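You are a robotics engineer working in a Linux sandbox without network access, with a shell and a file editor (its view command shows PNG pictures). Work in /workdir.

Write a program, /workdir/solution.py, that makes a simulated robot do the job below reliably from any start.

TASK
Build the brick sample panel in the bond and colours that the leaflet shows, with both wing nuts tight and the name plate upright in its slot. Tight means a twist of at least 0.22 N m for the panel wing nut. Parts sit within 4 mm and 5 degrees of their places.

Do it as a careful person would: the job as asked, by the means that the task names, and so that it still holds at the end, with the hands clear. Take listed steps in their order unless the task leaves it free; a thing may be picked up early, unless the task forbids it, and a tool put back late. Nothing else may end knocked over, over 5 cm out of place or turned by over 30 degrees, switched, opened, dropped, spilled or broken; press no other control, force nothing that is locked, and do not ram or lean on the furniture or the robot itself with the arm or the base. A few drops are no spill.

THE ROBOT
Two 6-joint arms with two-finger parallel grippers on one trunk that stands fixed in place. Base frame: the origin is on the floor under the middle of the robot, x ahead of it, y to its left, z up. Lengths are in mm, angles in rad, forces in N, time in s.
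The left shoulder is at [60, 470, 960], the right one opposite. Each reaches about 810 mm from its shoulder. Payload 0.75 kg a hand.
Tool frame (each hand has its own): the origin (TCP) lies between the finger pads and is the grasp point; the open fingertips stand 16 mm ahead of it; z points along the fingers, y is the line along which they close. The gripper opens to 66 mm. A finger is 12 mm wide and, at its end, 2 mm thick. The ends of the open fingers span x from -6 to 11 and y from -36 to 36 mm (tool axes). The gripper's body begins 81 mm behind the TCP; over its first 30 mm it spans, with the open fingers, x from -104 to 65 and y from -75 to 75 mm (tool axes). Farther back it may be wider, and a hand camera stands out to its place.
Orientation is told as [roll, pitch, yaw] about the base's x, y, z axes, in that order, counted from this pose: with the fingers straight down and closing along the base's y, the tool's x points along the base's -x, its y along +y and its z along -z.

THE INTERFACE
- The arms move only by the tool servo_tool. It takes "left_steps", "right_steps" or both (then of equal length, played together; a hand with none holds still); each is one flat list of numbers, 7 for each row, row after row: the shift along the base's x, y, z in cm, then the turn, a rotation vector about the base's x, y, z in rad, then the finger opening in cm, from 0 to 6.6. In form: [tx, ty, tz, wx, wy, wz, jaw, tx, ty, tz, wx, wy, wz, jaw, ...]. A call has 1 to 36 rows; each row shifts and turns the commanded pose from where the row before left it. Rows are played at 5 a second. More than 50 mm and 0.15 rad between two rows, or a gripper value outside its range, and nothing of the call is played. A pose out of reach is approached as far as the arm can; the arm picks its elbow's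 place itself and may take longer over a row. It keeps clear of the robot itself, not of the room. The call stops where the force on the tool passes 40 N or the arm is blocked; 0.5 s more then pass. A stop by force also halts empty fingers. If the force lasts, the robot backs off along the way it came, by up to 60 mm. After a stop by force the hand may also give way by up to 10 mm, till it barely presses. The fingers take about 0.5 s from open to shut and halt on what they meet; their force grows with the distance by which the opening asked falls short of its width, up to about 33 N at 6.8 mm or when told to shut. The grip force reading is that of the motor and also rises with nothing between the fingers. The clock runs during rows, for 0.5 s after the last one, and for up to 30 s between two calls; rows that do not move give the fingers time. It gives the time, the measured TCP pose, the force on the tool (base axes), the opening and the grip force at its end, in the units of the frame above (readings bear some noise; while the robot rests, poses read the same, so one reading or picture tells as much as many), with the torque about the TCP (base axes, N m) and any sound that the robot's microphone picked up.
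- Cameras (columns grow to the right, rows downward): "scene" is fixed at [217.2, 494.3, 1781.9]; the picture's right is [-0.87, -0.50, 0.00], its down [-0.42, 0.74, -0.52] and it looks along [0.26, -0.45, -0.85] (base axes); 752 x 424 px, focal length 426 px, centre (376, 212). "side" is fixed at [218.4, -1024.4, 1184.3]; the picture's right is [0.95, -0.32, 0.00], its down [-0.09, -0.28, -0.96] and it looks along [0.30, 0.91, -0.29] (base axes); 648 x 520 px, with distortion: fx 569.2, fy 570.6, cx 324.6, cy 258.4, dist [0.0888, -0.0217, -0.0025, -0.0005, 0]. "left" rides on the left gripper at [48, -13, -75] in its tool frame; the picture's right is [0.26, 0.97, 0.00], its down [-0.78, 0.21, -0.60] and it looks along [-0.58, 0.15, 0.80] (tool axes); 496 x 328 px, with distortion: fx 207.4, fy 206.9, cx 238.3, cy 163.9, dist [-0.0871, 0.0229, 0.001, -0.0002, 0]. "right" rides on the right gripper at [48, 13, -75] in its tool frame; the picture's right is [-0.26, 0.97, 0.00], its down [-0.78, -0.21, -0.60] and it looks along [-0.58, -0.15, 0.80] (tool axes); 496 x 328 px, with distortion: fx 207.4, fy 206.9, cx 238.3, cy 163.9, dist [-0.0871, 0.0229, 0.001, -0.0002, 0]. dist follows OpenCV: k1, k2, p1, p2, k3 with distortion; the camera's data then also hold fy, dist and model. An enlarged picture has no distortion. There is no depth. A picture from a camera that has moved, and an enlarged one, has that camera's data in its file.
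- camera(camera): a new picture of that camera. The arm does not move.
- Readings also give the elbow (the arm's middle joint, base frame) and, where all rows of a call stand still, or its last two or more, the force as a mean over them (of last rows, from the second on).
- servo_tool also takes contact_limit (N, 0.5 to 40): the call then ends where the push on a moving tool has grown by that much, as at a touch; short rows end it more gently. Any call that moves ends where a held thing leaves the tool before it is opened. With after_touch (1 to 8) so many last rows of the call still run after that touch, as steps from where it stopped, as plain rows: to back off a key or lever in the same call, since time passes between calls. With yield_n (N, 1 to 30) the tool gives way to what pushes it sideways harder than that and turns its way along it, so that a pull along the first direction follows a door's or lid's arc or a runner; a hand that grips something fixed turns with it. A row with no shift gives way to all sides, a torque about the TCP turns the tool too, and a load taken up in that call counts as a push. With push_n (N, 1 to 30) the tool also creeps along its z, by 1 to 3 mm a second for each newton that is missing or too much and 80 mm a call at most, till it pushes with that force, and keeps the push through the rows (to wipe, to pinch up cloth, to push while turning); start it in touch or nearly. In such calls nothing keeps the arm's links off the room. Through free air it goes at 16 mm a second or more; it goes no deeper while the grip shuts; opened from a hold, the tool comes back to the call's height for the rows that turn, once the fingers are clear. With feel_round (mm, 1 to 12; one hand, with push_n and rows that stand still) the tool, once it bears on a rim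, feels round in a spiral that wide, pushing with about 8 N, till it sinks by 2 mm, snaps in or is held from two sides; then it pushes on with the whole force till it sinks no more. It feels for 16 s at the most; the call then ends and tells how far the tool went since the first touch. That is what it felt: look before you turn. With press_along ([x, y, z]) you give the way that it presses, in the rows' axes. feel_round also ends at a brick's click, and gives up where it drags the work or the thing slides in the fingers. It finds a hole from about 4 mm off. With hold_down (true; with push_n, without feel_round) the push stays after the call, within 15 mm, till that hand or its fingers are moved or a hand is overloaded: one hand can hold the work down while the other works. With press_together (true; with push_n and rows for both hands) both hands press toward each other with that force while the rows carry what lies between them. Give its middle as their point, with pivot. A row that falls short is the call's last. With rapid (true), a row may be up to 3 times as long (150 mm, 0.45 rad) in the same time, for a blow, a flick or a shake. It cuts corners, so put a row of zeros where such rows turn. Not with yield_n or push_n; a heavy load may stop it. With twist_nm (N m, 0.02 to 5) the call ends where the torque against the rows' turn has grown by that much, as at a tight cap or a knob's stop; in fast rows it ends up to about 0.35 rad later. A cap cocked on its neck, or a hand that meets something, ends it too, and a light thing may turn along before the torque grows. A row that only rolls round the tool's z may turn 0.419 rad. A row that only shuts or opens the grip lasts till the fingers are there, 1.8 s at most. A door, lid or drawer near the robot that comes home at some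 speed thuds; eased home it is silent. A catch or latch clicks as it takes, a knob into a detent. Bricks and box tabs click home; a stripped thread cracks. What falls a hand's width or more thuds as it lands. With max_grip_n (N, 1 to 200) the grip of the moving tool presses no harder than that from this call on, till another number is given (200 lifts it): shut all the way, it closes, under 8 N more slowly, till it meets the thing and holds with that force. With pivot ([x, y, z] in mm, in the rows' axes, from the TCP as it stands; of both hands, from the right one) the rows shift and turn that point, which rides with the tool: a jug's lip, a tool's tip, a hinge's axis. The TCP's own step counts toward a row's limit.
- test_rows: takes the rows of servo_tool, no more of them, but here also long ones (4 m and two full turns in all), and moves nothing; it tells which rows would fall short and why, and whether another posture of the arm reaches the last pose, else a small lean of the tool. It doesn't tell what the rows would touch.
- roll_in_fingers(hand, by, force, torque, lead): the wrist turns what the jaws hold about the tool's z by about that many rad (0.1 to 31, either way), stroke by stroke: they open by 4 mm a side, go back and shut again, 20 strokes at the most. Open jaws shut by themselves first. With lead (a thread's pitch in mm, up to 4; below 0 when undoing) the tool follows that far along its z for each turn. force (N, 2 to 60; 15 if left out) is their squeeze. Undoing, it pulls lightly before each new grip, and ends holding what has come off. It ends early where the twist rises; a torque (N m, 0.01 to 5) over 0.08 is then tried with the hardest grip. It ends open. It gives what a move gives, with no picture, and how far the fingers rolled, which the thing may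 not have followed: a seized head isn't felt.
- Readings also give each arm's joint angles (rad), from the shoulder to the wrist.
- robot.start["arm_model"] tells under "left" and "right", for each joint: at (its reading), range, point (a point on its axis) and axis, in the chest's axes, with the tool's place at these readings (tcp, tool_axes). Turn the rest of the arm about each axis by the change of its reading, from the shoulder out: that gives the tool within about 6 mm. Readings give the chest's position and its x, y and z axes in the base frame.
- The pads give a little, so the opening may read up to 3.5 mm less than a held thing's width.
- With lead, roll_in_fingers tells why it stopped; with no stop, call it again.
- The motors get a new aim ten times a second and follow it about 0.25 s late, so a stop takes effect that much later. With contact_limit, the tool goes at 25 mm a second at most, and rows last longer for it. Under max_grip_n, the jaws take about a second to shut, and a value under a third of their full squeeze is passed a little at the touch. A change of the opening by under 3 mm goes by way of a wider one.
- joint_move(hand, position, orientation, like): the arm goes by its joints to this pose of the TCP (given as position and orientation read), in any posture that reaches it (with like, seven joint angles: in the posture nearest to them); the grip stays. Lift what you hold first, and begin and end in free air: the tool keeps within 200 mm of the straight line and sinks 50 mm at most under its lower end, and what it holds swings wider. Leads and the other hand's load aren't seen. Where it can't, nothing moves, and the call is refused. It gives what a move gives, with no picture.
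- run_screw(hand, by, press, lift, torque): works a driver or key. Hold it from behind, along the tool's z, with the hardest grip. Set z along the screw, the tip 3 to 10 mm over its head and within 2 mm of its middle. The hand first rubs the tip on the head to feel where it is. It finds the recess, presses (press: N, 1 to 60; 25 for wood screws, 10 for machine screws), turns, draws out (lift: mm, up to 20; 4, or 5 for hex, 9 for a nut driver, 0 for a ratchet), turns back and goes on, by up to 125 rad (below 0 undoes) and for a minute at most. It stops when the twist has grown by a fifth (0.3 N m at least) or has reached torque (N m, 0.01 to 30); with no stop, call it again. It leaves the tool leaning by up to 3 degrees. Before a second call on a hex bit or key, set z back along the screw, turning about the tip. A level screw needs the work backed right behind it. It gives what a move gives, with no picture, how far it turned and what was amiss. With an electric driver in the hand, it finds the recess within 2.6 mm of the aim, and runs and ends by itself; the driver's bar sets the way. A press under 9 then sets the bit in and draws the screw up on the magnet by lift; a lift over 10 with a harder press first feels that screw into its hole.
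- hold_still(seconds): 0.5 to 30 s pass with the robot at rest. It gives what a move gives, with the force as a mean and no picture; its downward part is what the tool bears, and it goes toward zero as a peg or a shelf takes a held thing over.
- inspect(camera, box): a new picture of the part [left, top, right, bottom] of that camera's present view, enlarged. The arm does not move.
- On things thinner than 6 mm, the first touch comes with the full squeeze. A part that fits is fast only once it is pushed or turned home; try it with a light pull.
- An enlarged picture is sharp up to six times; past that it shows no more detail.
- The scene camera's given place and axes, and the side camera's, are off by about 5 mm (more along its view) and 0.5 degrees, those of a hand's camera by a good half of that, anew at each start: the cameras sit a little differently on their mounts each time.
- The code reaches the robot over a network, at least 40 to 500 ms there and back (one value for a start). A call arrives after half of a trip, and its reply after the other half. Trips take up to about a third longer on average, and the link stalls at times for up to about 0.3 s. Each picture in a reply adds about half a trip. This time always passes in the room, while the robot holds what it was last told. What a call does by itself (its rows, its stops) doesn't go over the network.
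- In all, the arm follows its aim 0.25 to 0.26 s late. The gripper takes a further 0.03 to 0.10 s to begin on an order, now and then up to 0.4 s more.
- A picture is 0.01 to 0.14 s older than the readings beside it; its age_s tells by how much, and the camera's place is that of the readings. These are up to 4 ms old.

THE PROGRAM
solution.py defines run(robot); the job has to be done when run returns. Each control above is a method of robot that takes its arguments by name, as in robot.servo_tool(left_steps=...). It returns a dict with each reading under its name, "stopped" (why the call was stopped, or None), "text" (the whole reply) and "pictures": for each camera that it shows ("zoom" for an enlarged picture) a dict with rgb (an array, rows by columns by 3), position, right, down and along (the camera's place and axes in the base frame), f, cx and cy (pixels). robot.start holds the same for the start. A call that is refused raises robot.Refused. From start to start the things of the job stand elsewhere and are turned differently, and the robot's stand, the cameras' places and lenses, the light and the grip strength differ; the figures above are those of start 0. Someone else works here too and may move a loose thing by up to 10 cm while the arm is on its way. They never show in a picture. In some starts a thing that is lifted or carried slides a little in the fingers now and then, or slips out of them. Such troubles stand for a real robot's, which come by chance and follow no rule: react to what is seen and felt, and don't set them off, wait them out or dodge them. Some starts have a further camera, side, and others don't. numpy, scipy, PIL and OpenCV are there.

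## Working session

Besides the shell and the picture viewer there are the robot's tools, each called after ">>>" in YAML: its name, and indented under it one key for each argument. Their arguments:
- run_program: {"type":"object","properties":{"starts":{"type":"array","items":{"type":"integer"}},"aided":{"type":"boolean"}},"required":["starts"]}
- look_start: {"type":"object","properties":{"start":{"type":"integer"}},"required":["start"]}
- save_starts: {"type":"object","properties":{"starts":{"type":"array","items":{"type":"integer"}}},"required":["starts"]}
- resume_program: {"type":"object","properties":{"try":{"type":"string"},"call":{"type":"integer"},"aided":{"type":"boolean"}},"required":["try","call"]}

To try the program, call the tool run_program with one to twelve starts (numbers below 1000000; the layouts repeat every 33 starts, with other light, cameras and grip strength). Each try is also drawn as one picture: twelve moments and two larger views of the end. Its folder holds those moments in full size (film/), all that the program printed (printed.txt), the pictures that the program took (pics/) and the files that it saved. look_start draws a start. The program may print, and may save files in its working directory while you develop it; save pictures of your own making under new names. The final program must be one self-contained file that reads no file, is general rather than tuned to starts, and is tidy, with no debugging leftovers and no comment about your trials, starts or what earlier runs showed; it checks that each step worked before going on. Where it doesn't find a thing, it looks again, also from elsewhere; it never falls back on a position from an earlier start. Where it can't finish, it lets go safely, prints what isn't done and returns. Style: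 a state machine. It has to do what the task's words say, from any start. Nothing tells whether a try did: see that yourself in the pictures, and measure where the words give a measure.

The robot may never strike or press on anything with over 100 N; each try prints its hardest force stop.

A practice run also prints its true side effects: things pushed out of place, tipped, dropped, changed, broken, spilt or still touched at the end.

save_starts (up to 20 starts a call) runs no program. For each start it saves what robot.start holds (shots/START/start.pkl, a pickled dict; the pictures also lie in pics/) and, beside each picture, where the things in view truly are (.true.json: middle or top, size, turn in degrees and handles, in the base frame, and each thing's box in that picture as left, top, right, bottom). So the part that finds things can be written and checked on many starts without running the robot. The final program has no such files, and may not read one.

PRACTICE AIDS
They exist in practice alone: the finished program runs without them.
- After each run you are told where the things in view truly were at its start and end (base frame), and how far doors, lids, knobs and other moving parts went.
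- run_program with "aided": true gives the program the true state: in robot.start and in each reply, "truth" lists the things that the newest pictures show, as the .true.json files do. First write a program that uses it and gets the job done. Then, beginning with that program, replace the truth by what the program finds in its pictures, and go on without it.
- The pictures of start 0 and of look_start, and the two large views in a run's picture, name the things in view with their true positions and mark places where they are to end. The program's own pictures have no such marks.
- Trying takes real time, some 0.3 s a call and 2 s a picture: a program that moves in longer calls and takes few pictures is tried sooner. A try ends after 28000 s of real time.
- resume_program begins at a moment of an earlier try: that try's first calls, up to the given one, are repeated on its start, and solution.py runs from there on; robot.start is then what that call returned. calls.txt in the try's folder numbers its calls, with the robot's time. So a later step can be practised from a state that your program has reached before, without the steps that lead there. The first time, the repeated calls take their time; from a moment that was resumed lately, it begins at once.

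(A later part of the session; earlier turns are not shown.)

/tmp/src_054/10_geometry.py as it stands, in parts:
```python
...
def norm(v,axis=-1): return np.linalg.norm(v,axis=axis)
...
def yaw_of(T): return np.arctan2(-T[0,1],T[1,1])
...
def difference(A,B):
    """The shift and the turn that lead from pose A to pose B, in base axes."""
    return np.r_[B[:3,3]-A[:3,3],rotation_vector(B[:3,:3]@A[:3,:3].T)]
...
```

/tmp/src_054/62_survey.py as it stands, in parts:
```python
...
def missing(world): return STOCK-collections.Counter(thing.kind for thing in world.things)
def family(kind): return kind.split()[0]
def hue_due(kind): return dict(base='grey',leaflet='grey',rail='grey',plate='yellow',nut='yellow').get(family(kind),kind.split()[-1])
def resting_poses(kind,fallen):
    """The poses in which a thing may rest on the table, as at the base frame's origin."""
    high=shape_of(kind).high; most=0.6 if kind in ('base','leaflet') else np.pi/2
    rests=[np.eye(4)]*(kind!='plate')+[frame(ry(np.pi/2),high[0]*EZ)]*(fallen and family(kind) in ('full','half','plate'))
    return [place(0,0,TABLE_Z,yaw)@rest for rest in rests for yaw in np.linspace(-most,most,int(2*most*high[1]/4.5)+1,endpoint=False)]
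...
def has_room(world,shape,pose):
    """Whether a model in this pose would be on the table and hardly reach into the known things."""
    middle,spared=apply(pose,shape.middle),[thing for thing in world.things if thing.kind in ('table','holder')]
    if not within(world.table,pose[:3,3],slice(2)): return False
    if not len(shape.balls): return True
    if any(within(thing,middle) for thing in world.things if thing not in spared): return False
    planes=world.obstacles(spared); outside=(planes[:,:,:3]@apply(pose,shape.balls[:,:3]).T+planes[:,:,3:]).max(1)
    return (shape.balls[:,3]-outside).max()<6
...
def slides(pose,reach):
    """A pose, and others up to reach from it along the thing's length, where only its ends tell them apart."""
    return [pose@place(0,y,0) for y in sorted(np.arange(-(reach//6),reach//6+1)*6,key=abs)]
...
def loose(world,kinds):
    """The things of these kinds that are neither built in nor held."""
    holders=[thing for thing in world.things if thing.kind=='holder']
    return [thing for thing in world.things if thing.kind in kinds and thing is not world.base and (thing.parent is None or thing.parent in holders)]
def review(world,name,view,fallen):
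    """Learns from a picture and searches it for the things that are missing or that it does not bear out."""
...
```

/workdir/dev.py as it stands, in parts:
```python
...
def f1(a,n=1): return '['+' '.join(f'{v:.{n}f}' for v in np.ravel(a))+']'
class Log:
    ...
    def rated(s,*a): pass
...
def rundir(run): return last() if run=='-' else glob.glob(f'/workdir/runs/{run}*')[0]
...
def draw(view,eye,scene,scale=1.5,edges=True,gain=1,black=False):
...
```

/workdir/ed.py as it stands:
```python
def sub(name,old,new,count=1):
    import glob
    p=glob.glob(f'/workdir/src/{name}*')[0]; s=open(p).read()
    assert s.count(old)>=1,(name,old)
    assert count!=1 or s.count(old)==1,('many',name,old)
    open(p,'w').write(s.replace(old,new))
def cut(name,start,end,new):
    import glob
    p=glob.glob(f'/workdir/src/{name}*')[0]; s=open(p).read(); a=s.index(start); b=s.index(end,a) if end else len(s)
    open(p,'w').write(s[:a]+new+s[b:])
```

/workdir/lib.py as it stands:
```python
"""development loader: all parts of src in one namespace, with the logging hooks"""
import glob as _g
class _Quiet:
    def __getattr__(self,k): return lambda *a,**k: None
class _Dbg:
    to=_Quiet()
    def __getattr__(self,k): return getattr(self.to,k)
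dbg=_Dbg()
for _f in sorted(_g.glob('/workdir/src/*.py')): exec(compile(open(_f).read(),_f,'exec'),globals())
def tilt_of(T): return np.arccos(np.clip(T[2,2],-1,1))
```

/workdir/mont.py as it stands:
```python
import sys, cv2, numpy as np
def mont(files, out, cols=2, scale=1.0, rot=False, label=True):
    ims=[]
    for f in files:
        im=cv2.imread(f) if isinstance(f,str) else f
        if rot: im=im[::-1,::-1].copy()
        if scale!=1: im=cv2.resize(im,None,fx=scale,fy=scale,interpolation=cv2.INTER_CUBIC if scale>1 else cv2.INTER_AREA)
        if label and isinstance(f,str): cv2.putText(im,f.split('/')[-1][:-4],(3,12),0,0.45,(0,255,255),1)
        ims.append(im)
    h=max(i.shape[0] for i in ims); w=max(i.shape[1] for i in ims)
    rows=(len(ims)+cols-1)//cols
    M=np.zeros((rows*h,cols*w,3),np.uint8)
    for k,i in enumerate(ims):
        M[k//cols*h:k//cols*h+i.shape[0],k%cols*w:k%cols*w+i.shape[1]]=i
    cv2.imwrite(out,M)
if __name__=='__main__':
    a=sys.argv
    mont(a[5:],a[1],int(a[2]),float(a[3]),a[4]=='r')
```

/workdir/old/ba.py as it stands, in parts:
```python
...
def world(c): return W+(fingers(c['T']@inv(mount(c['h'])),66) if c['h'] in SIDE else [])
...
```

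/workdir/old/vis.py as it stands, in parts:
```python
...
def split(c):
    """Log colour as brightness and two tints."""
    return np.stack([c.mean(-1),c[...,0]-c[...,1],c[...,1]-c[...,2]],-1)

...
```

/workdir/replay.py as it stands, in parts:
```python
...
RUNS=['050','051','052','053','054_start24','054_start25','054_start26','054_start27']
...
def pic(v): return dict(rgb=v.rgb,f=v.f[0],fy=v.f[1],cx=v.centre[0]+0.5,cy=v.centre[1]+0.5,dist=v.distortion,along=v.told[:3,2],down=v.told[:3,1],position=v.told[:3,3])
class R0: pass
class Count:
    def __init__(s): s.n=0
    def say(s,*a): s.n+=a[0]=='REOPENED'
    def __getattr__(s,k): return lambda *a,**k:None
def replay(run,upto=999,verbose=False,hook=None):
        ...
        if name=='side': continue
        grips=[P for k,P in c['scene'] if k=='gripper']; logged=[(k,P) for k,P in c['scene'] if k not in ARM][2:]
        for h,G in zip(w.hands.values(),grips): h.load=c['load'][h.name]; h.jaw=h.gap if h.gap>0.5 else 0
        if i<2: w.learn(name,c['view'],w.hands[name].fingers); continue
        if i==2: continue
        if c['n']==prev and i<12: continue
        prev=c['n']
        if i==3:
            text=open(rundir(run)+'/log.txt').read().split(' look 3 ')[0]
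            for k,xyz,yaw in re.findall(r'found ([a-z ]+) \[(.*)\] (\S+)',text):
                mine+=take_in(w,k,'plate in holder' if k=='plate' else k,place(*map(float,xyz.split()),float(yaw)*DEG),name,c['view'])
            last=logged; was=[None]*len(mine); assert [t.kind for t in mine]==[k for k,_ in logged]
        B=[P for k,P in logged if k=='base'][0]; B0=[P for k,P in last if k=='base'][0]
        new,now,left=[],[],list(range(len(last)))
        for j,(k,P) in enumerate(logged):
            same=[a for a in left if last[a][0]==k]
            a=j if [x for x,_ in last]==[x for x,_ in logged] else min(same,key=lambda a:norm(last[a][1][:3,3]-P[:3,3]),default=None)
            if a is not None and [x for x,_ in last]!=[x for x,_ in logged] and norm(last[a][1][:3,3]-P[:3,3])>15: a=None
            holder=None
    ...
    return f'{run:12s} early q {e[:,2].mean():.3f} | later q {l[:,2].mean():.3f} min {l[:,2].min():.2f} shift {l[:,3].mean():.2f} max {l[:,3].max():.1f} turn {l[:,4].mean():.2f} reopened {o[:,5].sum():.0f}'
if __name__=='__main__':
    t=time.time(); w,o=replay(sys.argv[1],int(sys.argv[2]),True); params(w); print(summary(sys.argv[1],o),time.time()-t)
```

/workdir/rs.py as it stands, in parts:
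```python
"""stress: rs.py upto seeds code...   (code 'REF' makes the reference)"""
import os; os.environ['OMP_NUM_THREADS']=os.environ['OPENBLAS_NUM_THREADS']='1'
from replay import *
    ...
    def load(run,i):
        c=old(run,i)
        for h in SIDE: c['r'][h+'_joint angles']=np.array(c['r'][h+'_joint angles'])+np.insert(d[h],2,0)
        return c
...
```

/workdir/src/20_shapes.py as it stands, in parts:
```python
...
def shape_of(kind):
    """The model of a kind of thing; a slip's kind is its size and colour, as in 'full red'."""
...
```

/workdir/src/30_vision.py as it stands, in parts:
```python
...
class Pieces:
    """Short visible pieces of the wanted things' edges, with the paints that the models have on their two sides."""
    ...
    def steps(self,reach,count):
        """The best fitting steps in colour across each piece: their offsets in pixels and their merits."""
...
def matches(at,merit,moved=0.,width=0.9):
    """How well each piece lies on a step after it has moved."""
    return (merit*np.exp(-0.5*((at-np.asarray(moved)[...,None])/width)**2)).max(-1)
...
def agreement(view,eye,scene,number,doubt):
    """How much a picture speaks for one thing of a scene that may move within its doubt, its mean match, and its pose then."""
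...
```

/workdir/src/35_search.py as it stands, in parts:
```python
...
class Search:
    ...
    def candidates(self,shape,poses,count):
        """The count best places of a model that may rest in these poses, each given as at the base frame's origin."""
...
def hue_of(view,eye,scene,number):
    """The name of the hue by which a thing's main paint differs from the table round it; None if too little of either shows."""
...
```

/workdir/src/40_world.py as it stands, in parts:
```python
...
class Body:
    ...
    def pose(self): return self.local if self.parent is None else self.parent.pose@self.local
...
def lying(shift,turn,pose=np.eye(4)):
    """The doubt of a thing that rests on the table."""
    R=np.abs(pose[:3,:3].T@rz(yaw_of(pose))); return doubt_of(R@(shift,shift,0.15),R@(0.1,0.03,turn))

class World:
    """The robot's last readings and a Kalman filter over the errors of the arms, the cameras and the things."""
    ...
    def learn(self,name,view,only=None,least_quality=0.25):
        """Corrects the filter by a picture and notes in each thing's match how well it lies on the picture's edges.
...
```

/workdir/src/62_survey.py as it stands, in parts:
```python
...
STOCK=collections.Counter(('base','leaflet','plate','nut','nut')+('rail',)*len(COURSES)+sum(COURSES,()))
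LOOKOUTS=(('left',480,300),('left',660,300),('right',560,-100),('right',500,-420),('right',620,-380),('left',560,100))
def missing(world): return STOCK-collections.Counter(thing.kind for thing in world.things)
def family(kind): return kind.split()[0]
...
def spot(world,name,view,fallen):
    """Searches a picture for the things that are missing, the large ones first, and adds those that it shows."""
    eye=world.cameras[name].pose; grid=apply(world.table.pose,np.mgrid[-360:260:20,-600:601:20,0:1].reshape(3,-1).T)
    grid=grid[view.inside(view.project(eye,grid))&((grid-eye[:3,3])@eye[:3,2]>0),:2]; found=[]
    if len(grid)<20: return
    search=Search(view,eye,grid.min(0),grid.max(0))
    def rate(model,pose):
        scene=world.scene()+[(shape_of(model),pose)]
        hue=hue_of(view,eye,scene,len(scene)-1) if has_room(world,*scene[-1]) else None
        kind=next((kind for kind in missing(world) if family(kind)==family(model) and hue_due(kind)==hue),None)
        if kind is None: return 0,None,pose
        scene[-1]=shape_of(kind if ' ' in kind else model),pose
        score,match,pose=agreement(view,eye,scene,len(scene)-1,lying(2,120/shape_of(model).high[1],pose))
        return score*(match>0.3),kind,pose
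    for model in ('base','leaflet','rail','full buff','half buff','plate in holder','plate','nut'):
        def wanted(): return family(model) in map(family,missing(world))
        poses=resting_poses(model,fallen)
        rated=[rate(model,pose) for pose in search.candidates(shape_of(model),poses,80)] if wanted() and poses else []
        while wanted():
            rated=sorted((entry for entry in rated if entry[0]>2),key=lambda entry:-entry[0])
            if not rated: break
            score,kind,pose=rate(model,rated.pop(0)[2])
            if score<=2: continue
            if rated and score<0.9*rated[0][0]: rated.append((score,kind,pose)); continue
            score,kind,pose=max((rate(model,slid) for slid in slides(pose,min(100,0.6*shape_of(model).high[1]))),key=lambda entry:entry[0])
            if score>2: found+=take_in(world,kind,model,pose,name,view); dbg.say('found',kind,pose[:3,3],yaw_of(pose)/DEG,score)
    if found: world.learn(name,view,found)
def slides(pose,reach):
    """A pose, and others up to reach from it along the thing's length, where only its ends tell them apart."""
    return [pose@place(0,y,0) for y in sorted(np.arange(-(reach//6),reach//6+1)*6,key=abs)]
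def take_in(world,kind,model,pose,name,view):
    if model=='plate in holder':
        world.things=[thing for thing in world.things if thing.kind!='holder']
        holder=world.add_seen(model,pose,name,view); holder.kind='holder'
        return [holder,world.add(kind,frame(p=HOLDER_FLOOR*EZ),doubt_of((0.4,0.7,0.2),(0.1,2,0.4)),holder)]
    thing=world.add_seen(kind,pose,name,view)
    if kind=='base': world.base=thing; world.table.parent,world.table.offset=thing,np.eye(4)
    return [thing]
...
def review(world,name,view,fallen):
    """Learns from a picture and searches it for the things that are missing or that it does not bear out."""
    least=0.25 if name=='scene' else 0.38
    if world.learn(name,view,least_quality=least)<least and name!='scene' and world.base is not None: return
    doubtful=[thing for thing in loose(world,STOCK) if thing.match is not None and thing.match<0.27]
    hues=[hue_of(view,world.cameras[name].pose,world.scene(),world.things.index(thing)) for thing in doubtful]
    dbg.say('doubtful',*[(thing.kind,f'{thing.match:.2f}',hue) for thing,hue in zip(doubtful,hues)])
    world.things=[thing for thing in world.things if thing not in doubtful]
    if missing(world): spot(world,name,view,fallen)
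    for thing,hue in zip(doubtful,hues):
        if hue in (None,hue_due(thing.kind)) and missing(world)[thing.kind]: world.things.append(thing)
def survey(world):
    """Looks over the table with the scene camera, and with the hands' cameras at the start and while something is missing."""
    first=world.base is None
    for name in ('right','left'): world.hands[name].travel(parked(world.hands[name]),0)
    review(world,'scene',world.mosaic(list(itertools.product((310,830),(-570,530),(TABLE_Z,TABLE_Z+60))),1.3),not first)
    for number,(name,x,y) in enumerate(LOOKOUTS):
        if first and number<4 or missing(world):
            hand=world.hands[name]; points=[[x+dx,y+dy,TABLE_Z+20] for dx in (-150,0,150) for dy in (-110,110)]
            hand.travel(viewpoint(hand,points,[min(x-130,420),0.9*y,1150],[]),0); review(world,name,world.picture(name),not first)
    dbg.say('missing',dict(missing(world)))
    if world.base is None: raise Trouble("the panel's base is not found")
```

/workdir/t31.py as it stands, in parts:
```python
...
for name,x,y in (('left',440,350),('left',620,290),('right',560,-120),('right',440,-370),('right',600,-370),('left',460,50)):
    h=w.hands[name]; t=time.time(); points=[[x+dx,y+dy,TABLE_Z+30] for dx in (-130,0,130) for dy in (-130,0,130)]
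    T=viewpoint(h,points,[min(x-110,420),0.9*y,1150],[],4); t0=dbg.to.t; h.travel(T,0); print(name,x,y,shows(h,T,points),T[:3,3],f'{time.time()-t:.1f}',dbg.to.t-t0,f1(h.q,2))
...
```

View /workdir/v/a.png

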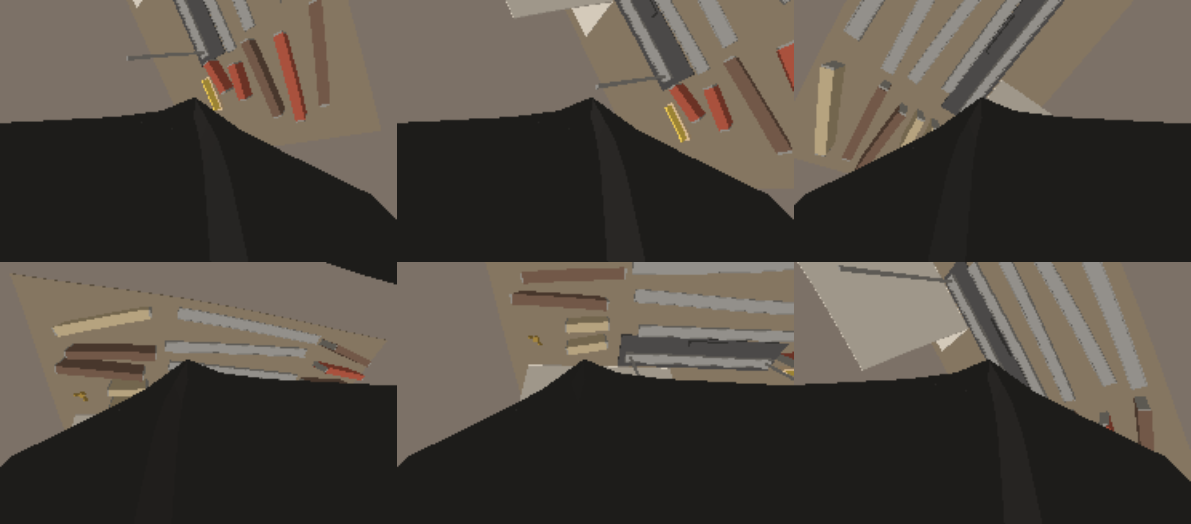

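```bash
cd /workdir && python3 - <<'E'
from ed import *
sub('62',"LOOKOUTS=(('left',480,300),('left',660,300),('right',560,-100),('right',500,-420),('right',620,-380),('left',560,100))",
"LOOKOUTS=(('left',440,350),('left',620,290),('right',560,-120),('right',440,-370),('right',600,-370),('left',460,50))")
sub('62',"points=[[x+dx,y+dy,TABLE_Z+20] for dx in (-150,0,150) for dy in (-110,110)]","points=[[x+dx,y+dy,TABLE_Z+30] for dx in (-130,0,130) for dy in (-130,0,130)]")
sub('62',"[min(x-130,420),0.9*y,1150],[]),0)","[min(x-110,420),0.9*y,1150],[],4),0)")
sub('62',"""            if score>2: found+=take_in(world,kind,model,pose,name,view); dbg.say('found',kind,pose[:3,3],yaw_of(pose)/DEG,score)
""","""            if score>2:
                found+=take_in(world,kind,model,pose,name,view); dbg.say('found',kind,pose[:3,3],yaw_of(pose)/DEG,score)
                resize(world,name,view,found[-1])
""")
sub('62',"def take_in(world","""def resize(world,name,view,thing):
    \"\"\"Takes a slip to be of the other size if a picture speaks clearly for that, and tells whether it does.\"\"\"
    size,_,colour=thing.kind.partition(' '); other=('half ' if size=='full' else 'full ')+colour
    if other not in STOCK: return False
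    number,scene=world.things.index(thing),world.scene()
    def rate(kind,pose):
        scene[number]=shape_of(kind),pose
        return agreement(view,world.cameras[name].pose,scene,number,lying(2,1.5,pose))
    (own,_,_),(score,match,pose)=(max((rate(kind,pose) for pose in slides(thing.pose,60)),key=lambda rated:rated[0]) for kind in (thing.kind,other))
    dbg.say('size',thing.kind,own,score,match)
    if score<max(own,0)+2 or match<0.35: return False
    thing.kind,thing.match=other,match; thing.put(pose,lying(3,1.5,pose)); dbg.say('RESIZED',other,pose[:3,3])
    return True
def take_in(world""")
sub('62',"    doubtful=[thing for thing in loose(world,STOCK) if thing.match is not None and thing.match<0.27]\n",
"""    seen=[thing for thing in loose(world,STOCK) if thing.match is not None]
    doubtful=[thing for thing in seen if not resize(world,name,view,thing) and thing.match<0.27]
""")
E
cat > t32.py <<'E'
"""survey replay on logged pictures"""
import os; os.environ['OMP_NUM_THREADS']='1'
from replay import *
import multiprocessing as mp
def one(run):
    out=[]
    class Q:
        def say(s,*a):
            if a[0] in ('found','RESIZED','size','REOPENED') or a[0]=='doubtful' and len(a)>1: out.append(' '.join(str(f1(x,0) if isinstance(x,np.ndarray) else round(x,1+(abs(x)<1)) if isinstance(x,float) else x) for x in a))
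        def __getattr__(s,k): return lambda *a,**k:None
    dbg.to=Q(); text=open(rundir(run)+'/log.txt').read().split(' missing ')[0]; ids=[int(x) for x in re.findall(r' look (\d+) ',text)]
    first=[load(run,i) for i in range(3)]; r=R0(); r.start=dict(first[0]['r'],pictures={c['cam']:pic(c['view']) for c in first}); w=World(r); prev=0; t0=time.time()
    for i in ids:
        c=load(run,i); w.readings=dict(c['r'],time=i); name=c['cam']
        for h in w.hands.values(): h.jaw=h.gap if h.gap>0.5 else 0
        if i<2: w.learn(name,c['view'],w.hands[name].fingers); continue
        if c['n']==prev: continue
        prev=c['n']; out.append(f'-- {i} {name}'); review(w,name,c['view'],False)
    out.append(f'missing {dict(missing(w))} {time.time()-t0:.0f}s'); pickle.dump([(t.kind,t.pose) for t in w.things],open(f'/tmp/sv_{run}.pkl','wb'))
    return run,out
if __name__=='__main__':
    for run,out in mp.Pool(2).imap(one,sys.argv[1:] or RUNS): print('=====',run); print(' | '.join(out).replace('| --','\n--'),flush=True)
E
python3 t32.py
```

```text
===== 050
-- 2 scene | found base [641 -67 740] -0.18 66.2 | found leaflet [679 -319 740] -8.2 21.4 | found rail [556 -63 740] -0.83 34.4 | found rail [485 -48 740] -2.1 34.0 | found rail [358 -65 740] -2.5 28.6 | found rail [425 -74 740] -1.6 28.4 | found full brown [373 317 740] -2.4 24.2 | found full red [433 289 740] -1.3 23.9 | size full red 23.9 10.1 0.57 | found full brown [483 330 740] 2.9 20.4 | found full brown [439 -452 740] -1.2 17.3 | found full brown [490 -410 740] 7.7 15.1 | found full buff [367 -458 740] -8.5 9.8 | size full buff 10.3 4.0 0.4 | found half red [723 256 740] -9.7 12.3 | size half red 12.3 6.9 0.37 | found half red [533 270 740] -2.8 12.3 | size half red 12.2 6.8 0.36 | found half buff [549 -375 740]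 -5.1 5.3 | size half buff 5.1 2.3 0.29 | found half buff [607 -385 740] 8.8 4.8 | size half buff 4.9 2.2 0.28 | found plate [661 273 740] -0.22 13.0 | found nut [605 -521 740] 14.3 6.7 | found nut [666 383 740] 23.7 7.2 
-- 4 left | size full red 33.6 18.0 0.82 | size half red 9.3 6.9 0.49 | size half red 13.2 8.7 0.48 
-- 5 left | size full red 9.0 8.2 0.77 | size half red 10.5 7.4 0.47 | size half red 16.4 11.1 0.49 
-- 6 right | size full buff 2.6 1.9 0.43 | size half buff 4.6 3.1 0.36 | size half buff 4.9 3.1 0.36 
-- 7 right | size half buff 3.3 0.49 0.24 | size half buff 1.5 1.3 0.32 | missing {} 69s
===== 051
-- 2 scene | found base [629 -27 740] -0.11 46.6 | found rail [548 -43 740] -0.22 34.9 | found rail [473 -22 740] -1.0 36.1 | found rail [415 -26 740] 0.26 33.4 | found rail [353 -33 740] 5.0 26.4 | found full brown [372 358 740] -4.2 24.4 | found full red [419 333 740] 0.09 22.1 | size full red 22.1 11.9 0.59 | found full brown [467 334 740] 2.8 21.0 | found full brown [472 -421 740] -0.38 15.0 | found full brown [412 -399 740] 0.3 13.5 | found full buff [366 -438 740] -2.6 8.8 | size full buff 8.8 4.8 0.43 | found half red [537 267 740] -7.7 14.3 | size half red 14.2 10.5 0.42 | found half red [701 251 740] 4.6 11.9 | size half red 11.9 6.8 0.38 | found half buff [605 -358 740] 4.5 5.2 | size half buff 5.2 2.8 0.31 | found half buff [534 -345 740] 15.2 4.6 | size half buff 4.6 2.3 0.3 | found plate [648 312 740] -0.22 6.9 | found nut [664 413 740] -7.0 11.0 | found nut [620 -496 740] 3.6 5.1 
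-- 4 left | size full red 18.0 10.5 0.7 | size half red 9.6 6.4 0.39 | size half red 5.8 4.0 0.42 
-- 5 left | size full red 7.9 5.8 0.55 | size half red 12.3 8.0 0.45 | size half red 6.8 4.7 0.41 
-- 6 right | size full buff 5.6 5.2 0.51 | size half buff 5.4 3.4 0.37 | size half buff 5.9 5.5 0.45 | found leaflet [676 -267 740] -2.0 11.9 
-- 8 right | missing {} 83s
===== 052
-- 2 scene | found base [612 3 740] 0.33 66.4 | found leaflet [646 -314 740] -0.65 19.9 | found rail [517 -2 740] 1.2 51.0 | found rail [391 -2 740] -0.95 46.9 | found rail [450 -12 740] 3.0 45.3 | found rail [329 -9 740] 1.2 31.3 | found full brown [354 380 740] -8.3 27.8 | found full red [405 355 740] 0.34 21.6 | size full red 21.9 11.4 0.61 | found full brown [449 365 740] -1.4 16.4 | found full brown [479 -370 740] -0.44 14.5 | found full buff [387 -374 740] 2.5 10.6 | size full buff 10.5 4.2 0.39 | found full brown [428 -363 740] 0.27 14.3 | found half red [508 314 740] 11.5 14.9 | size half red 14.9 10.0 0.47 | found half red [579 296 740] 4.8 14.9 | size half red 14.9 9.9 0.43 | found half buff [594 -299 740] 15.1 6.5 | size half buff 6.4 2.6 0.29 | found half buff [533 -309 740] -2.5 6.3 | size half buff 6.3 2.9 0.31 | found plate [630 338 740] 0.35 8.5 | found nut [495 432 740] -24.8 8.4 | found nut [563 -406 740] -28.7 6.4 
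-- 4 left | size full red 22.6 12.0 0.73 | size half red 9.9 7.5 0.51 | size half red 8.2 5.0 0.39 
-- 5 left | size full red 10.9 9.0 0.71 | size half red 12.9 8.8 0.5 | size half red 9.9 7.2 0.46 
-- 6 right | size full buff 6.8 4.2 0.54 | size half buff 3.6 2.6 0.39 | size half buff 5.6 4.5 0.45 
-- 7 right | size half buff 3.2 2.4 0.38 | size half buff 3.8 1.7 0.28 | missing {} 72s
===== 053
-- 2 scene | found base [619 -10 740] -0.32 72.1 | found leaflet [667 -317 740] 2.6 16.0 | found rail [469 -1 740] -0.11 45.1 | found rail [413 -9 740] -2.1 41.1 | found rail [527 -13 740] -2.7 48.9 | found rail [349 17 740] -1.6 31.5 | found full red [417 394 740] -1.6 31.9 | size full red 31.9 13.8 0.65 | found full brown [357 362 740] 9.6 29.3 | found full brown [488 384 740] -2.0 30.1 | found full brown [478 -382 740] -1.3 9.8 | found full brown [408 -379 740] -8.2 9.1 | found full buff [339 -353 740] -8.4 7.0 | size full buff 7.0 3.2 0.39 | found half red [604 330 740] 10.1 11.9 | size half red 11.9 9.3 0.41 | found half red [531 319 740] 1.6 11.5 | size half red 12.8 8.7 0.4 | found half buff [530 -304 740] 10.9 5.4 | size half buff 5.4 2.1 0.29 | found half buff [607 -364 740] 0.95 2.5 | size half buff 2.5 1.7 0.28 | found plate [641 325 740] -0.32 4.8 
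-- 4 left | size full red 14.4 8.3 0.63 | size half red 5.9 4.0 0.46 | size half red 7.1 5.8 0.53 
-- 5 left | size full red 4.5 4.4 0.96 | size half red 5.7 4.4 0.44 | size half red 10.1 7.3 0.5 
-- 6 right | size full buff 4.6 3.9 0.49 | size half buff 7.7 6.8 0.46 | size half buff 4.8 3.1 0.34 | found nut [608 -468 740] 20.0 4.7 
-- 7 right | missing {'nut': 1} 82s
===== 054_start24
-- 2 scene | found base [621 -13 740] 0.17 74.0 | found leaflet [680 -316 740] 4.4 32.4 | found rail [529 16 740] -1.7 44.9 | found rail [464 -12 740] 0.18 42.1 | found rail [420 -16 740] -0.02 34.5 | found rail [364 11 740] 0.86 26.3 | found full brown [483 -384 740] 1.9 21.4 | found full red [411 331 740] 1.1 18.7 | size full red 18.6 8.6 0.63 | found full buff [367 -397 740] -13.6 20.2 | size full buff 20.2 9.5 0.54 | found full brown [358 351 740] -7.1 18.7 | found full brown [459 357 740] -1.8 16.8 | found full brown [435 -362 740] -0.14 18.4 | found half buff [529 -313 740] -6.1 8.3 | size half buff 8.3 3.6 0.3 | found half red [515 318 740] 5.5 7.2 | size half red 7.1 6.7 0.52 | found half red [598 347 740] -2.8 8.5 | size half red 8.5 5.9 0.44 | found plate [640 325 740] 0.12 9.3 | found nut [551 -464 740] 4.9 11.5 
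-- 4 left | size full red 17.6 10.6 0.78 | size half red 9.4 8.8 0.68 | size half red 4.7 4.2 0.62 
-- 5 left | size full red 4.2 3.3 0.78 | size half red 13.0 8.4 0.47 | size half red 7.7 5.9 0.48 | found nut [582 451 740] -1.4 3.8 
-- 7 right | size half buff 3.3 0.97 0.25 | found half buff [588 -321 740] -18.3 3.0 | size half buff 3.0 0.81 0.25 
-- 8 right | size full buff 4.4 3.3 0.45 | size half buff 3.2 2.7 0.48 | size half buff 3.9 3.9 0.44 | missing {} 85s
===== 054_start25
-- 2 scene | found base [638 1 740] -0.01 71.6 | found leaflet [683 -299 740] -7.1 23.5 | found rail [376 -11 740] 0.07 31.1 | found rail [537 -11 740] 1.0 29.9 | found rail [478 0 740] -2.8 27.3 | found rail [426 -1 740] -0.27 28.1 | found full buff [373 -381 740] 8.7 20.1 | size full buff 20.0 9.7 0.51 | found full red [436 353 740] 1.4 18.3 | size full red 18.3 7.8 0.59 | found full brown [444 -368 740] 2.5 17.7 | found full brown [484 376 740] -4.1 16.3 | found full brown [388 414 740] 4.1 15.2 | found full brown [484 -358 740] -0.3 15.3 | found half red [553 293 740] 14.3 12.9 | size half red 12.9 9.3 0.53 | found half buff [521 -363 740] -0.06 11.7 | size half buff 11.6 7.2 0.41 | found half red [619 363 740] 17.9 10.1 | size half red 10.1 5.6 0.43 | found half buff [609 -370 740] -12.7 8.9 | size half buff 9.0 4.5 0.31 | found plate [661 342 740] 0.41 5.3 | found nut [612 -461 740] -1.9 11.8 | found nut [536 421 740] 21.5 6.2 
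-- 4 left | size full red 12.0 7.6 0.65 | size half red 8.2 6.9 0.58 | size half red 5.8 4.7 0.59 
-- 5 left | size full red 10.7 6.0 0.47 | size half red 9.8 6.3 0.42 | size half red 6.8 5.9 0.59 
-- 6 right | size half buff 4.6 2.4 0.31 | size half buff 0.22 -0.45 0.18 | doubtful ('half buff', '0.22', 'buff') 
-- 7 right | size full buff 4.2 3.0 0.34 | size half buff 9.0 7.9 0.45 | size half buff 4.3 1.2 0.26 | missing {} 75s
===== 054_start26
-- 2 scene | found base [617 9 740] -0.01 75.4 | found leaflet [644 -309 740] -2.0 11.6 | found rail [530 -28 740] -0.47 28.2 | found rail [407 8 740] -0.14 27.6 | found rail [343 -1 740] 0.43 28.5 | found rail [461 0 740] -1.7 25.1 | found full red [391 380 740] 5.7 32.9 | size full red 32.9 14.8 0.76 | found full brown [450 362 740] -0.53 20.3 | found full brown [339 385 740] 0.68 18.5 | found full brown [468 -351 740] -0.74 14.5 | found full brown [416 -342 740] 7.5 14.8 | found full buff [352 -341 740] -0.25 10.9 | size full buff 11.3 5.4 0.43 | found half red [526 315 740] -8.3 17.1 | size half red 17.1 10.6 0.44 | found half red [713 299 740] -8.0 14.1 | size half red 14.1 9.0 0.44 | found half buff [590 -336 740] 14.9 5.9 | size half buff 5.9 3.7 0.32 | found half buff [521 -311 740] -0.27 6.0 | size half buff 5.9 2.1 0.27 | found plate [638 343 740] -0.22 5.3 | found nut [536 462 740] -9.0 10.4 | found nut [601 -440 740] -8.8 7.3 
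-- 4 left | size full red 11.4 8.4 0.64 | size half red 11.0 8.8 0.6 | size half red 7.5 6.7 0.59 
-- 5 left | size full red 2.1 2.1 0.52 | size half red 13.4 9.2 0.48 | size half red 9.5 7.4 0.52 | doubtful ('full brown', '0.21', 'brown') ('nut', '0.14', 'grey') 
-- 6 right | size full buff 4.4 1.9 0.35 | size half buff 0.95 0.62 0.3 | doubtful ('full brown', '0.25', 'brown') 
-- 7 right | size full buff 4.4 4.2 0.53 | size half buff 6.3 4.3 0.42 | size half buff 4.7 3.8 0.52 
-- 8 right | size half buff 1.2 0.52 0.26 | size half buff 4.7 2.6 0.3 | doubtful ('full brown', '0.26', 'brown') 
-- 9 left | missing {'nut': 1} 109s
===== 054_start27
-- 2 scene | found base [622 -15 740] -0.74 66.4 | found leaflet [671 -342 740] 5.0 17.8 | found rail [522 14 740] 3.0 28.4 | found rail [457 -52 740] -2.6 24.1 | found full brown [458 -399 740] 2.2 13.2 | found full brown [503 276 740] -28.7 8.4 | found full brown [397 -395 740] -0.3 11.6 | found full brown [464 339 740] -1.7 11.1 | found full buff [344 -393 740] 5.8 6.3 | size full buff 6.1 4.8 0.45 | found half red [617 327 740] -4.1 8.3 | size half red 8.3 2.0 0.26 | found half buff [579 -319 740] 3.3 5.9 | size half buff 5.9 1.2 0.25 | found half buff [513 -341 740] -6.9 6.3 | size half buff 6.3 3.0 0.32 | found half red [414 327 740] -5.4 3.7 | size half red 3.7 5.0 0.45 | found nut [516 -451 740] -0.3 6.1 | found nut [585 425 740] 22.0 7.0 
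-- 4 left | size half red 5.3 4.1 0.47 | size half red 10.6 14.1 0.8 | RESIZED full red [408 383 740] | found plate [633 323 740] 0.08 5.3 
-- 6 left | size half red 8.8 8.0 0.62 | size full red 4.6 4.1 0.82 
-- 7 right | size full buff 2.8 1.2 0.29 | found rail [399 13 740] -1.3 16.3 | found rail [341 -38 740] 0.44 4.8 
-- 9 right | size full buff 4.0 3.4 0.4 | size half buff 3.8 3.1 0.45 | size half buff 4.7 4.5 0.51 | doubtful ('full brown', '0.24', 'brown') 
-- 10 right | size half buff 3.2 -0.37 0.21 | size half buff 4.8 1.7 0.28 
-- 11 left | doubtful ('full brown', '0.01', 'table') | missing {'full brown': 1, 'half red': 1} 103s
```

```bash
cd /workdir && python3 - <<'E'
from ed import *
cut('62',"    def rate(model,pose):\n        scene=world.scene()+","def slides(",'''    def rate(model,pose):
        scene=world.scene()+[(shape_of(model),pose)]
        hue=hue_of(view,eye,scene,len(scene)-1) if has_room(world,*scene[-1]) else None
        kind=next((kind for kind in missing(world) if family(kind)==family(model) and hue_due(kind)==hue),None)
        if kind is None: return Find(0,model,None,pose)
        scene[-1]=shape_of(kind if ' ' in kind else model),pose
        score,match,pose=agreement(view,eye,scene,len(scene)-1,lying(2,120/shape_of(model).high[1],pose))
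        return Find(score*(match>0.3),model,kind,pose)
    def wanted(model): return family(model) in map(family,missing(world)) and resting_poses(model,fallen)
    for models in (['base'],['leaflet'],['rail'],['full buff','half buff'],['plate in holder'],['plate'],['nut']):
        finds=[rate(model,pose) for model in filter(wanted,models) for pose in search.candidates(shape_of(model),resting_poses(model,fallen),80)]
        while finds:=sorted((find for find in finds if find.score>2 and wanted(find.model)),key=lambda find:find.score):
            find=finds.pop(); find=rate(find.model,find.pose)
            if find.score<=2 or finds and find.score<0.9*finds[-1].score: finds.append(find); continue
            find=max((rate(find.model,slid) for slid in slides(find.pose,min(100,0.6*shape_of(find.model).high[1]))),key=lambda find:find.score)
            if find.score>2:
                found+=take_in(world,find,name,view); dbg.say('found',find.kind,find.pose[:3,3],yaw_of(find.pose)/DEG,find.score)
                resize(world,name,view,found[-1])
    if found: world.learn(name,view,found)
''')
sub('62',"def missing(world)","Find=collections.namedtuple('Find','score model kind pose')\ndef missing(world)")
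sub('62',"def take_in(world,kind,model,pose,name,view):\n","def take_in(world,find,name,view):\n    _,model,kind,pose=find\n")
sub('62',"if hue in (None,hue_due(thing.kind)) and missing","if hue in (None,'grey',hue_due(thing.kind)) and missing")
sub('62',"score<max(own,0)+2 or","score<max(own,0)+1.5 or")
E
sed -i "s/take_in(w,k,'plate in holder' if k=='plate' else k,place(\*map(float,xyz.split()),float(yaw)\*DEG),name/take_in(w,Find(0,'plate in holder' if k=='plate' else k,k,place(*map(float,xyz.split()),float(yaw)*DEG)),name/" replay.py
sed -i "s/('found','RESIZED','size','REOPENED')/('found','RESIZED','REOPENED')/" t32.py; python3 t32.py 054_start27 054_start24 053 054_start26; for r in runs/05*; do grep -hE "pick |confirm" $r/log.txt | awk '/pick/{k=$4" "$5} /confirm/{print k,$5,$4}'; done | sed 's/ left//; s/ right//' | awk '{m=$NF; $NF=""; n[$0]++; s[$0]=s[$0]" "m} END{for(k in n) print k,n[k],s[k]}' | sort | cut -c1-220
```

```text
===== 054_start27
-- 2 scene | found base [622 -15 740] -0.74 66.4 | found leaflet [671 -342 740] 5.0 17.8 | found rail [522 14 740] 3.0 28.4 | found rail [457 -52 740] -2.6 24.1 | found half red [527 321 740] -29.3 13.4 | found full brown [458 -399 740] 2.2 13.2 | found half red [617 327 740] -4.1 8.3 | found full brown [397 -395 740] -0.3 11.6 | found full brown [464 339 740] -1.8 14.8 | found half buff [579 -319 740] 3.3 5.9 | found half buff [513 -341 740] -6.8 6.3 | found full buff [344 -393 740] 5.8 6.3 | found nut [516 -451 740] -0.3 6.1 | found nut [585 425 740] 22.0 7.0 
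-- 4 left | found full red [408 385 740] -4.6 14.7 | found plate [634 323 740] 0.06 5.3 
-- 6 left 
-- 7 right | found rail [399 12 740] -1.3 16.3 | found rail [342 -39 740] 0.29 5.4 
-- 9 right | doubtful ('full brown', '0.24', 'brown') 
-- 10 right 
-- 11 left | missing {'full brown': 1} 113s
===== 054_start24
-- 2 scene | found base [621 -13 740] 0.17 74.0 | found leaflet [680 -316 740] 4.4 32.4 | found rail [529 16 740] -1.7 44.9 | found rail [464 -12 740] 0.18 42.1 | found rail [420 -16 740] -0.02 34.5 | found rail [364 11 740] 0.86 26.3 | found full brown [483 -384 740] 1.9 21.4 | found full red [411 331 740] 1.1 18.7 | found full buff [367 -397 740] -13.6 20.2 | found full brown [358 351 740] -7.1 18.7 | found full brown [459 357 740] -1.8 16.8 | found full brown [435 -362 740] -0.14 18.4 | found half buff [529 -313 740] -6.1 8.3 | found half red [515 318 740] 5.5 7.2 | found half red [598 347 740] -2.8 8.5 | found plate [640 325 740] 0.12 9.3 | found nut [551 -464 740] 4.9 11.5 
-- 4 left 
-- 5 left | found nut [582 451 740] -1.4 3.8 
-- 7 right | found half buff [588 -321 740] -18.3 3.0 
-- 8 right | missing {} 88s
===== 053
-- 2 scene | found base [619 -10 740] -0.32 72.1 | found leaflet [667 -317 740] 2.6 16.0 | found rail [469 -1 740] -0.11 45.1 | found rail [413 -9 740] -2.1 41.1 | found rail [527 -13 740] -2.7 48.9 | found rail [349 17 740] -1.6 31.5 | found full red [417 394 740] -1.6 31.9 | found full brown [357 362 740] 9.6 29.3 | found full brown [488 384 740] -2.0 30.1 | found half red [604 330 740] 10.1 11.9 | found half red [531 319 740] 1.6 11.5 | found full brown [478 -382 740] -1.3 9.8 | found full brown [408 -379 740] -8.2 9.1 | found full buff [339 -353 740] -8.4 7.0 | found half buff [530 -304 740] 10.9 5.4 | found half buff [607 -364 740] 0.98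 2.5 | found plate [641 325 740] -0.32 4.8 
-- 4 left 
-- 5 left 
-- 6 right | found nut [608 -468 740] 20.0 4.7 
-- 7 right | missing {'nut': 1} 87s
===== 054_start26
-- 2 scene | found base [617 9 740] -0.01 75.4 | found leaflet [644 -309 740] -2.0 11.6 | found rail [530 -28 740] -0.47 28.2 | found rail [407 8 740] -0.14 27.6 | found rail [343 -1 740] 0.43 28.5 | found rail [461 0 740] -1.7 25.1 | found full red [391 380 740] 5.7 32.9 | found full brown [450 362 740] -0.53 20.3 | found full brown [339 385 740] 0.68 18.5 | found half red [526 315 740] -8.3 17.1 | found full brown [468 -351 740] -0.74 14.5 | found half red [713 299 740] -8.0 14.1 | found full brown [416 -342 740] 7.5 14.8 | found full buff [352 -341 740] -0.25 10.9 | found half buff [590 -336 740] 14.9 5.9 | found half buff [521 -311 740] -0.27 6.0 | found plate [638 343 740] -0.22 5.3 | found nut [536 462 740] -9.0 10.4 | found nut [601 -440 740] -8.8 7.3 
-- 4 left 
-- 5 left | doubtful ('full brown', '0.21', 'brown') ('nut', '0.14', 'grey') 
-- 6 right | doubtful ('full brown', '0.25', 'brown') 
-- 7 right 
-- 8 right | doubtful ('full brown', '0.26', 'brown') 
-- 9 left | missing {} 97s
 1  plate
full  5  brown brown brown brown brown
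full brown brown  41  0.66 0.43 0.72 0.52 0.48 0.5 0.48 0.54 0.47 0.43 0.54 0.54 0.53 0.44 0.57 0.43 0.46 0.61 0.54 0.72 0.37 0.58 0.48 0.5 0.47 0.56 0.47 0.63 0.51 0.44 0.14 0.45 0.62 0.58 0.64 0.33 0.71 0.39 0.23 0.24 
full brown in  5  92, 92, 92, 92, 92,
full brown table  6  0.19 0.16 0.18 0.17 0.17 0.18
full buff buff  2  0.49 0.37
full buff table  4  0.46 0.44 0.46 0.36
full red red  9  0.76 0.77 0.63 0.74 0.95 0.8 0.84 0.74 0.77
half  1  buff
half buff buff  15  0.42 0.39 0.54 0.4 0.44 0.61 0.48 0.53 0.52 0.35 0.49 0.52 0.47 0.39 0.58
half buff grey  4  0.65 0.64 0.6 0.6
half buff in  1  92,
half buff table  1  0.28
half red red  20  0.75 0.72 0.78 0.86 0.66 0.62 0.91 0.78 0.78 0.8 0.87 0.68 0.92 0.93 0.97 0.69 0.71 0.75 0.9 0.85
nut yellow  15  0.58 0.56 0.53 0.56 0.58 0.58 0.59 0.55 0.58 0.56 0.66 0.62 0.61 0.56 0.53
plate buff  6  0.65 0.23 0.57 0.48 0.44 0.49
plate in  1  90,
rail grey  23  0.75 0.77 0.75 0.76 0.74 0.8 0.78 0.8 0.78 0.82 0.71 0.76 0.77 0.77 0.76 0.77 0.77 0.81 0.81 0.78 0.78 0.77 0.69
```

```bash
cd /workdir && for r in runs/05*; do grep -E -B4 -A3 "confirm 0\.[012]" $r/log.txt | grep -E "pick|look |confirm|second|seen" | cut -c1-170 | sed "s|^|${r:5:11} |"; done
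```

```text
052_start22 #550 1052s pick plate left [637.7 328.9 745.2] z [0.0 -0.5 -0.9] skew 0.0
052_start22 #552 1060s look 189 left q0.38 n77 x1.6 hand[-0.1 -0.1 -0.1][-0.0 0.0 -0.1]
052_start22 #552 1060s confirm 0.23 buff
052_start22 #552 1060s TROUBLE    pick_from_holder(giver,plate); spot=frame(ry(-15*DEG),(450,0,850)); shown=room_needed(giver,[spot@inverse(plate.local)],True)
052_start22   File "/workdir/src/74_plate.py", line 11, in pick_from_holder
054_start24 #283 466s pick full brown right [461.1 -373.6 739.8] z [0.6 -0.8 -0.3] skew 49.62
054_start24 #285 494s look 100 right q0.40 n114 x2.4 hand[-0.5 -0.6 -0.2][0.2 -0.0 -0.3]
054_start24 #285 494s confirm 0.14 brown
054_start24 #286 494s look 101 scene q0.50 n457 x3.4
054_start24 #286 494s second look 0.27
054_start24 #408 680s pick half buff left [624.0 319.9 740.1] z [0.0 -0.5 -0.9] skew 0.0
054_start24 #410 687s look 145 left q0.54 n218 x1.4 hand[0.1 -0.2 0.1][-0.1 -0.1 0.0]
054_start24 #410 687s confirm 0.28 table
054_start24 #411 687s look 146 scene q0.58 n346 x2.4
054_start24 #411 687s second look None
054_start26 #20 96s pick full brown left [341.4 374.1 740.0] z [0.0 -0.2 -1.0] skew 0.0
054_start26 #22 105s look 10 left q0.45 n144 x3.4 hand[-1.7 1.6 -2.7][0.3 -0.0 0.7]
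054_start26 #22 105s confirm 0.19 table
054_start26 #23 105s look 11 scene q0.56 n169 x1.0
054_start26 #23 105s second look 0.51
054_start26 #23 105s seen full brown est [343.0 374.3 768.5] yaw 0.2 tilt 0.0
054_start26 #45 133s pick full brown right [471.6 -372.9 740.0] z [0.0 0.2 -1.0] skew 0.0
054_start26 #47 139s look 19 right q0.38 n273 x2.4 hand[-3.4 0.1 -0.6][-0.1 0.4 -0.1]
054_start26 #47 139s confirm 0.23 brown
054_start26 #47 139s seen full brown est [471.8 -384.9 768.5] yaw -1.0 tilt 0.0
054_start26 #49 141s look 20 right q0.39 n254 x1.1 hand[-0.2 -0.4 -0.1][-0.0 -0.0 -0.0]
054_start26 #60 159s pick full brown right [419.5 -366.9 739.9] z [0.0 0.2 -1.0] skew 0.0
054_start26 #62 183s look 23 right q0.41 n217 x1.4 hand[-1.1 0.1 -0.4][0.0 0.2 -0.0]
054_start26 #62 183s confirm 0.24 brown
054_start26 #62 183s seen full brown est [419.6 -366.8 768.5] yaw 7.1 tilt 0.0
054_start26 #64 185s look 24 right q0.39 n225 x1.2 hand[0.1 0.5 -0.0][0.0 0.0 -0.0]
054_start27 #20 102s pick full brown left [452.5 341.3 740.0] z [0.0 -0.2 -1.0] skew 0.0
054_start27 #22 112s look 12 left q0.36 n159 x2.4 hand[-0.1 -0.1 1.6][-0.2 -0.0 0.2]
054_start27 #22 112s confirm 0.16 table
054_start27 #23 112s look 13 scene q0.52 n333 x1.6
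054_start27 #23 112s second look 0.39
054_start27 #41 191s pick full brown left [451.5 341.8 740.0] z [0.0 -0.2 -1.0] skew 0.0
054_start27 #43 203s look 22 left q0.37 n156 x1.3 hand[0.4 0.0 0.6][0.0 -0.1 0.0]
054_start27 #43 203s confirm 0.18 table
054_start27 #44 203s look 23 scene q0.52 n330 x0.8
054_start27 #44 203s second look 0.4
054_start27 #62 280s pick full brown left [451.1 341.8 740.0] z [0.0 -0.2 -1.0] skew 0.0
054_start27 #64 293s look 32 left q0.36 n156 x1.0 hand[-0.2 -0.1 0.2][0.0 0.0 -0.1]
054_start27 #64 293s confirm 0.17 table
054_start27 #65 293s look 33 scene q0.52 n331 x0.7
054_start27 #65 293s second look 0.4
054_start27 #83 369s pick full brown left [450.9 341.9 740.0] z [0.0 -0.2 -1.0] skew 0.0
054_start27 #85 381s look 42 left q0.37 n154 x1.0 hand[-0.1 -0.3 0.1][-0.0 0.0 -0.1]
054_start27 #85 381s confirm 0.17 table
054_start27 #86 381s look 43 scene q0.52 n333 x0.6
054_start27 #86 381s second look 0.4
054_start27 #104 458s pick full brown left [450.9 341.9 740.0] z [0.0 -0.2 -1.0] skew 0.0
054_start27 #106 470s look 52 left q0.37 n156 x0.9 hand[0.2 0.1 0.0][0.0 -0.1 0.0]
054_start27 #106 470s confirm 0.18 table
054_start27 #107 470s look 53 scene q0.52 n331 x0.5
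054_start27 #107 470s second look 0.4
054_start27 #107 470s seen full brown est [451.0 341.6 768.5] yaw -0.9 tilt 0.0
```

```bash
cd /workdir && cat > t33.py <<'E'
from dev import *
from mont import mont
import sys
ims=[]
for run,i,kind,near in eval(sys.argv[1]):
    c=load(run,i); v=c['view']; sc=[(shape_of(k),T) for k,T in c['scene']]; n=min((j for j,(k,T) in enumerate(c['scene']) if k==kind),key=lambda j:norm(sc[j][1][:2,3]-near))
    p=Pieces(v,c['eye'],sc,[n]); m=np.average(matches(*p.steps(4,3)),weights=p.weight)
    s,mm,T=agreement(v,c['eye'],sc,n,lying(2,1.5,sc[n][1])); print(run,i,f'{m:.2f} -> {mm:.2f}',f1(difference(sc[n][1],T)[:3]),hue_of(v,c['eye'],sc,n))
    ims.append(draw(v,c['eye'],sc,1.2,True,min(2,120/v.rgb.mean())))
mont(ims,'v/a.png',2)
E
python3 t33.py "[('054_start27',12,'full brown',(452,341)),('054_start26',10,'full brown',(341,374)),('054_start26',19,'full brown',(471,-373)),('054_start24',100,'full brown',(461,-373))]"
```

```text
054_start27 12 0.23 -> 0.24 [-0.0 -0.5 -0.0] table
054_start26 10 0.18 -> 0.18 [-0.0 -0.0 -0.0] table
054_start26 19 0.33 -> 0.33 [0.0 0.0 0.0] brown
054_start24 100 0.12 -> 0.12 [0.1 -0.0 0.0] brown
```

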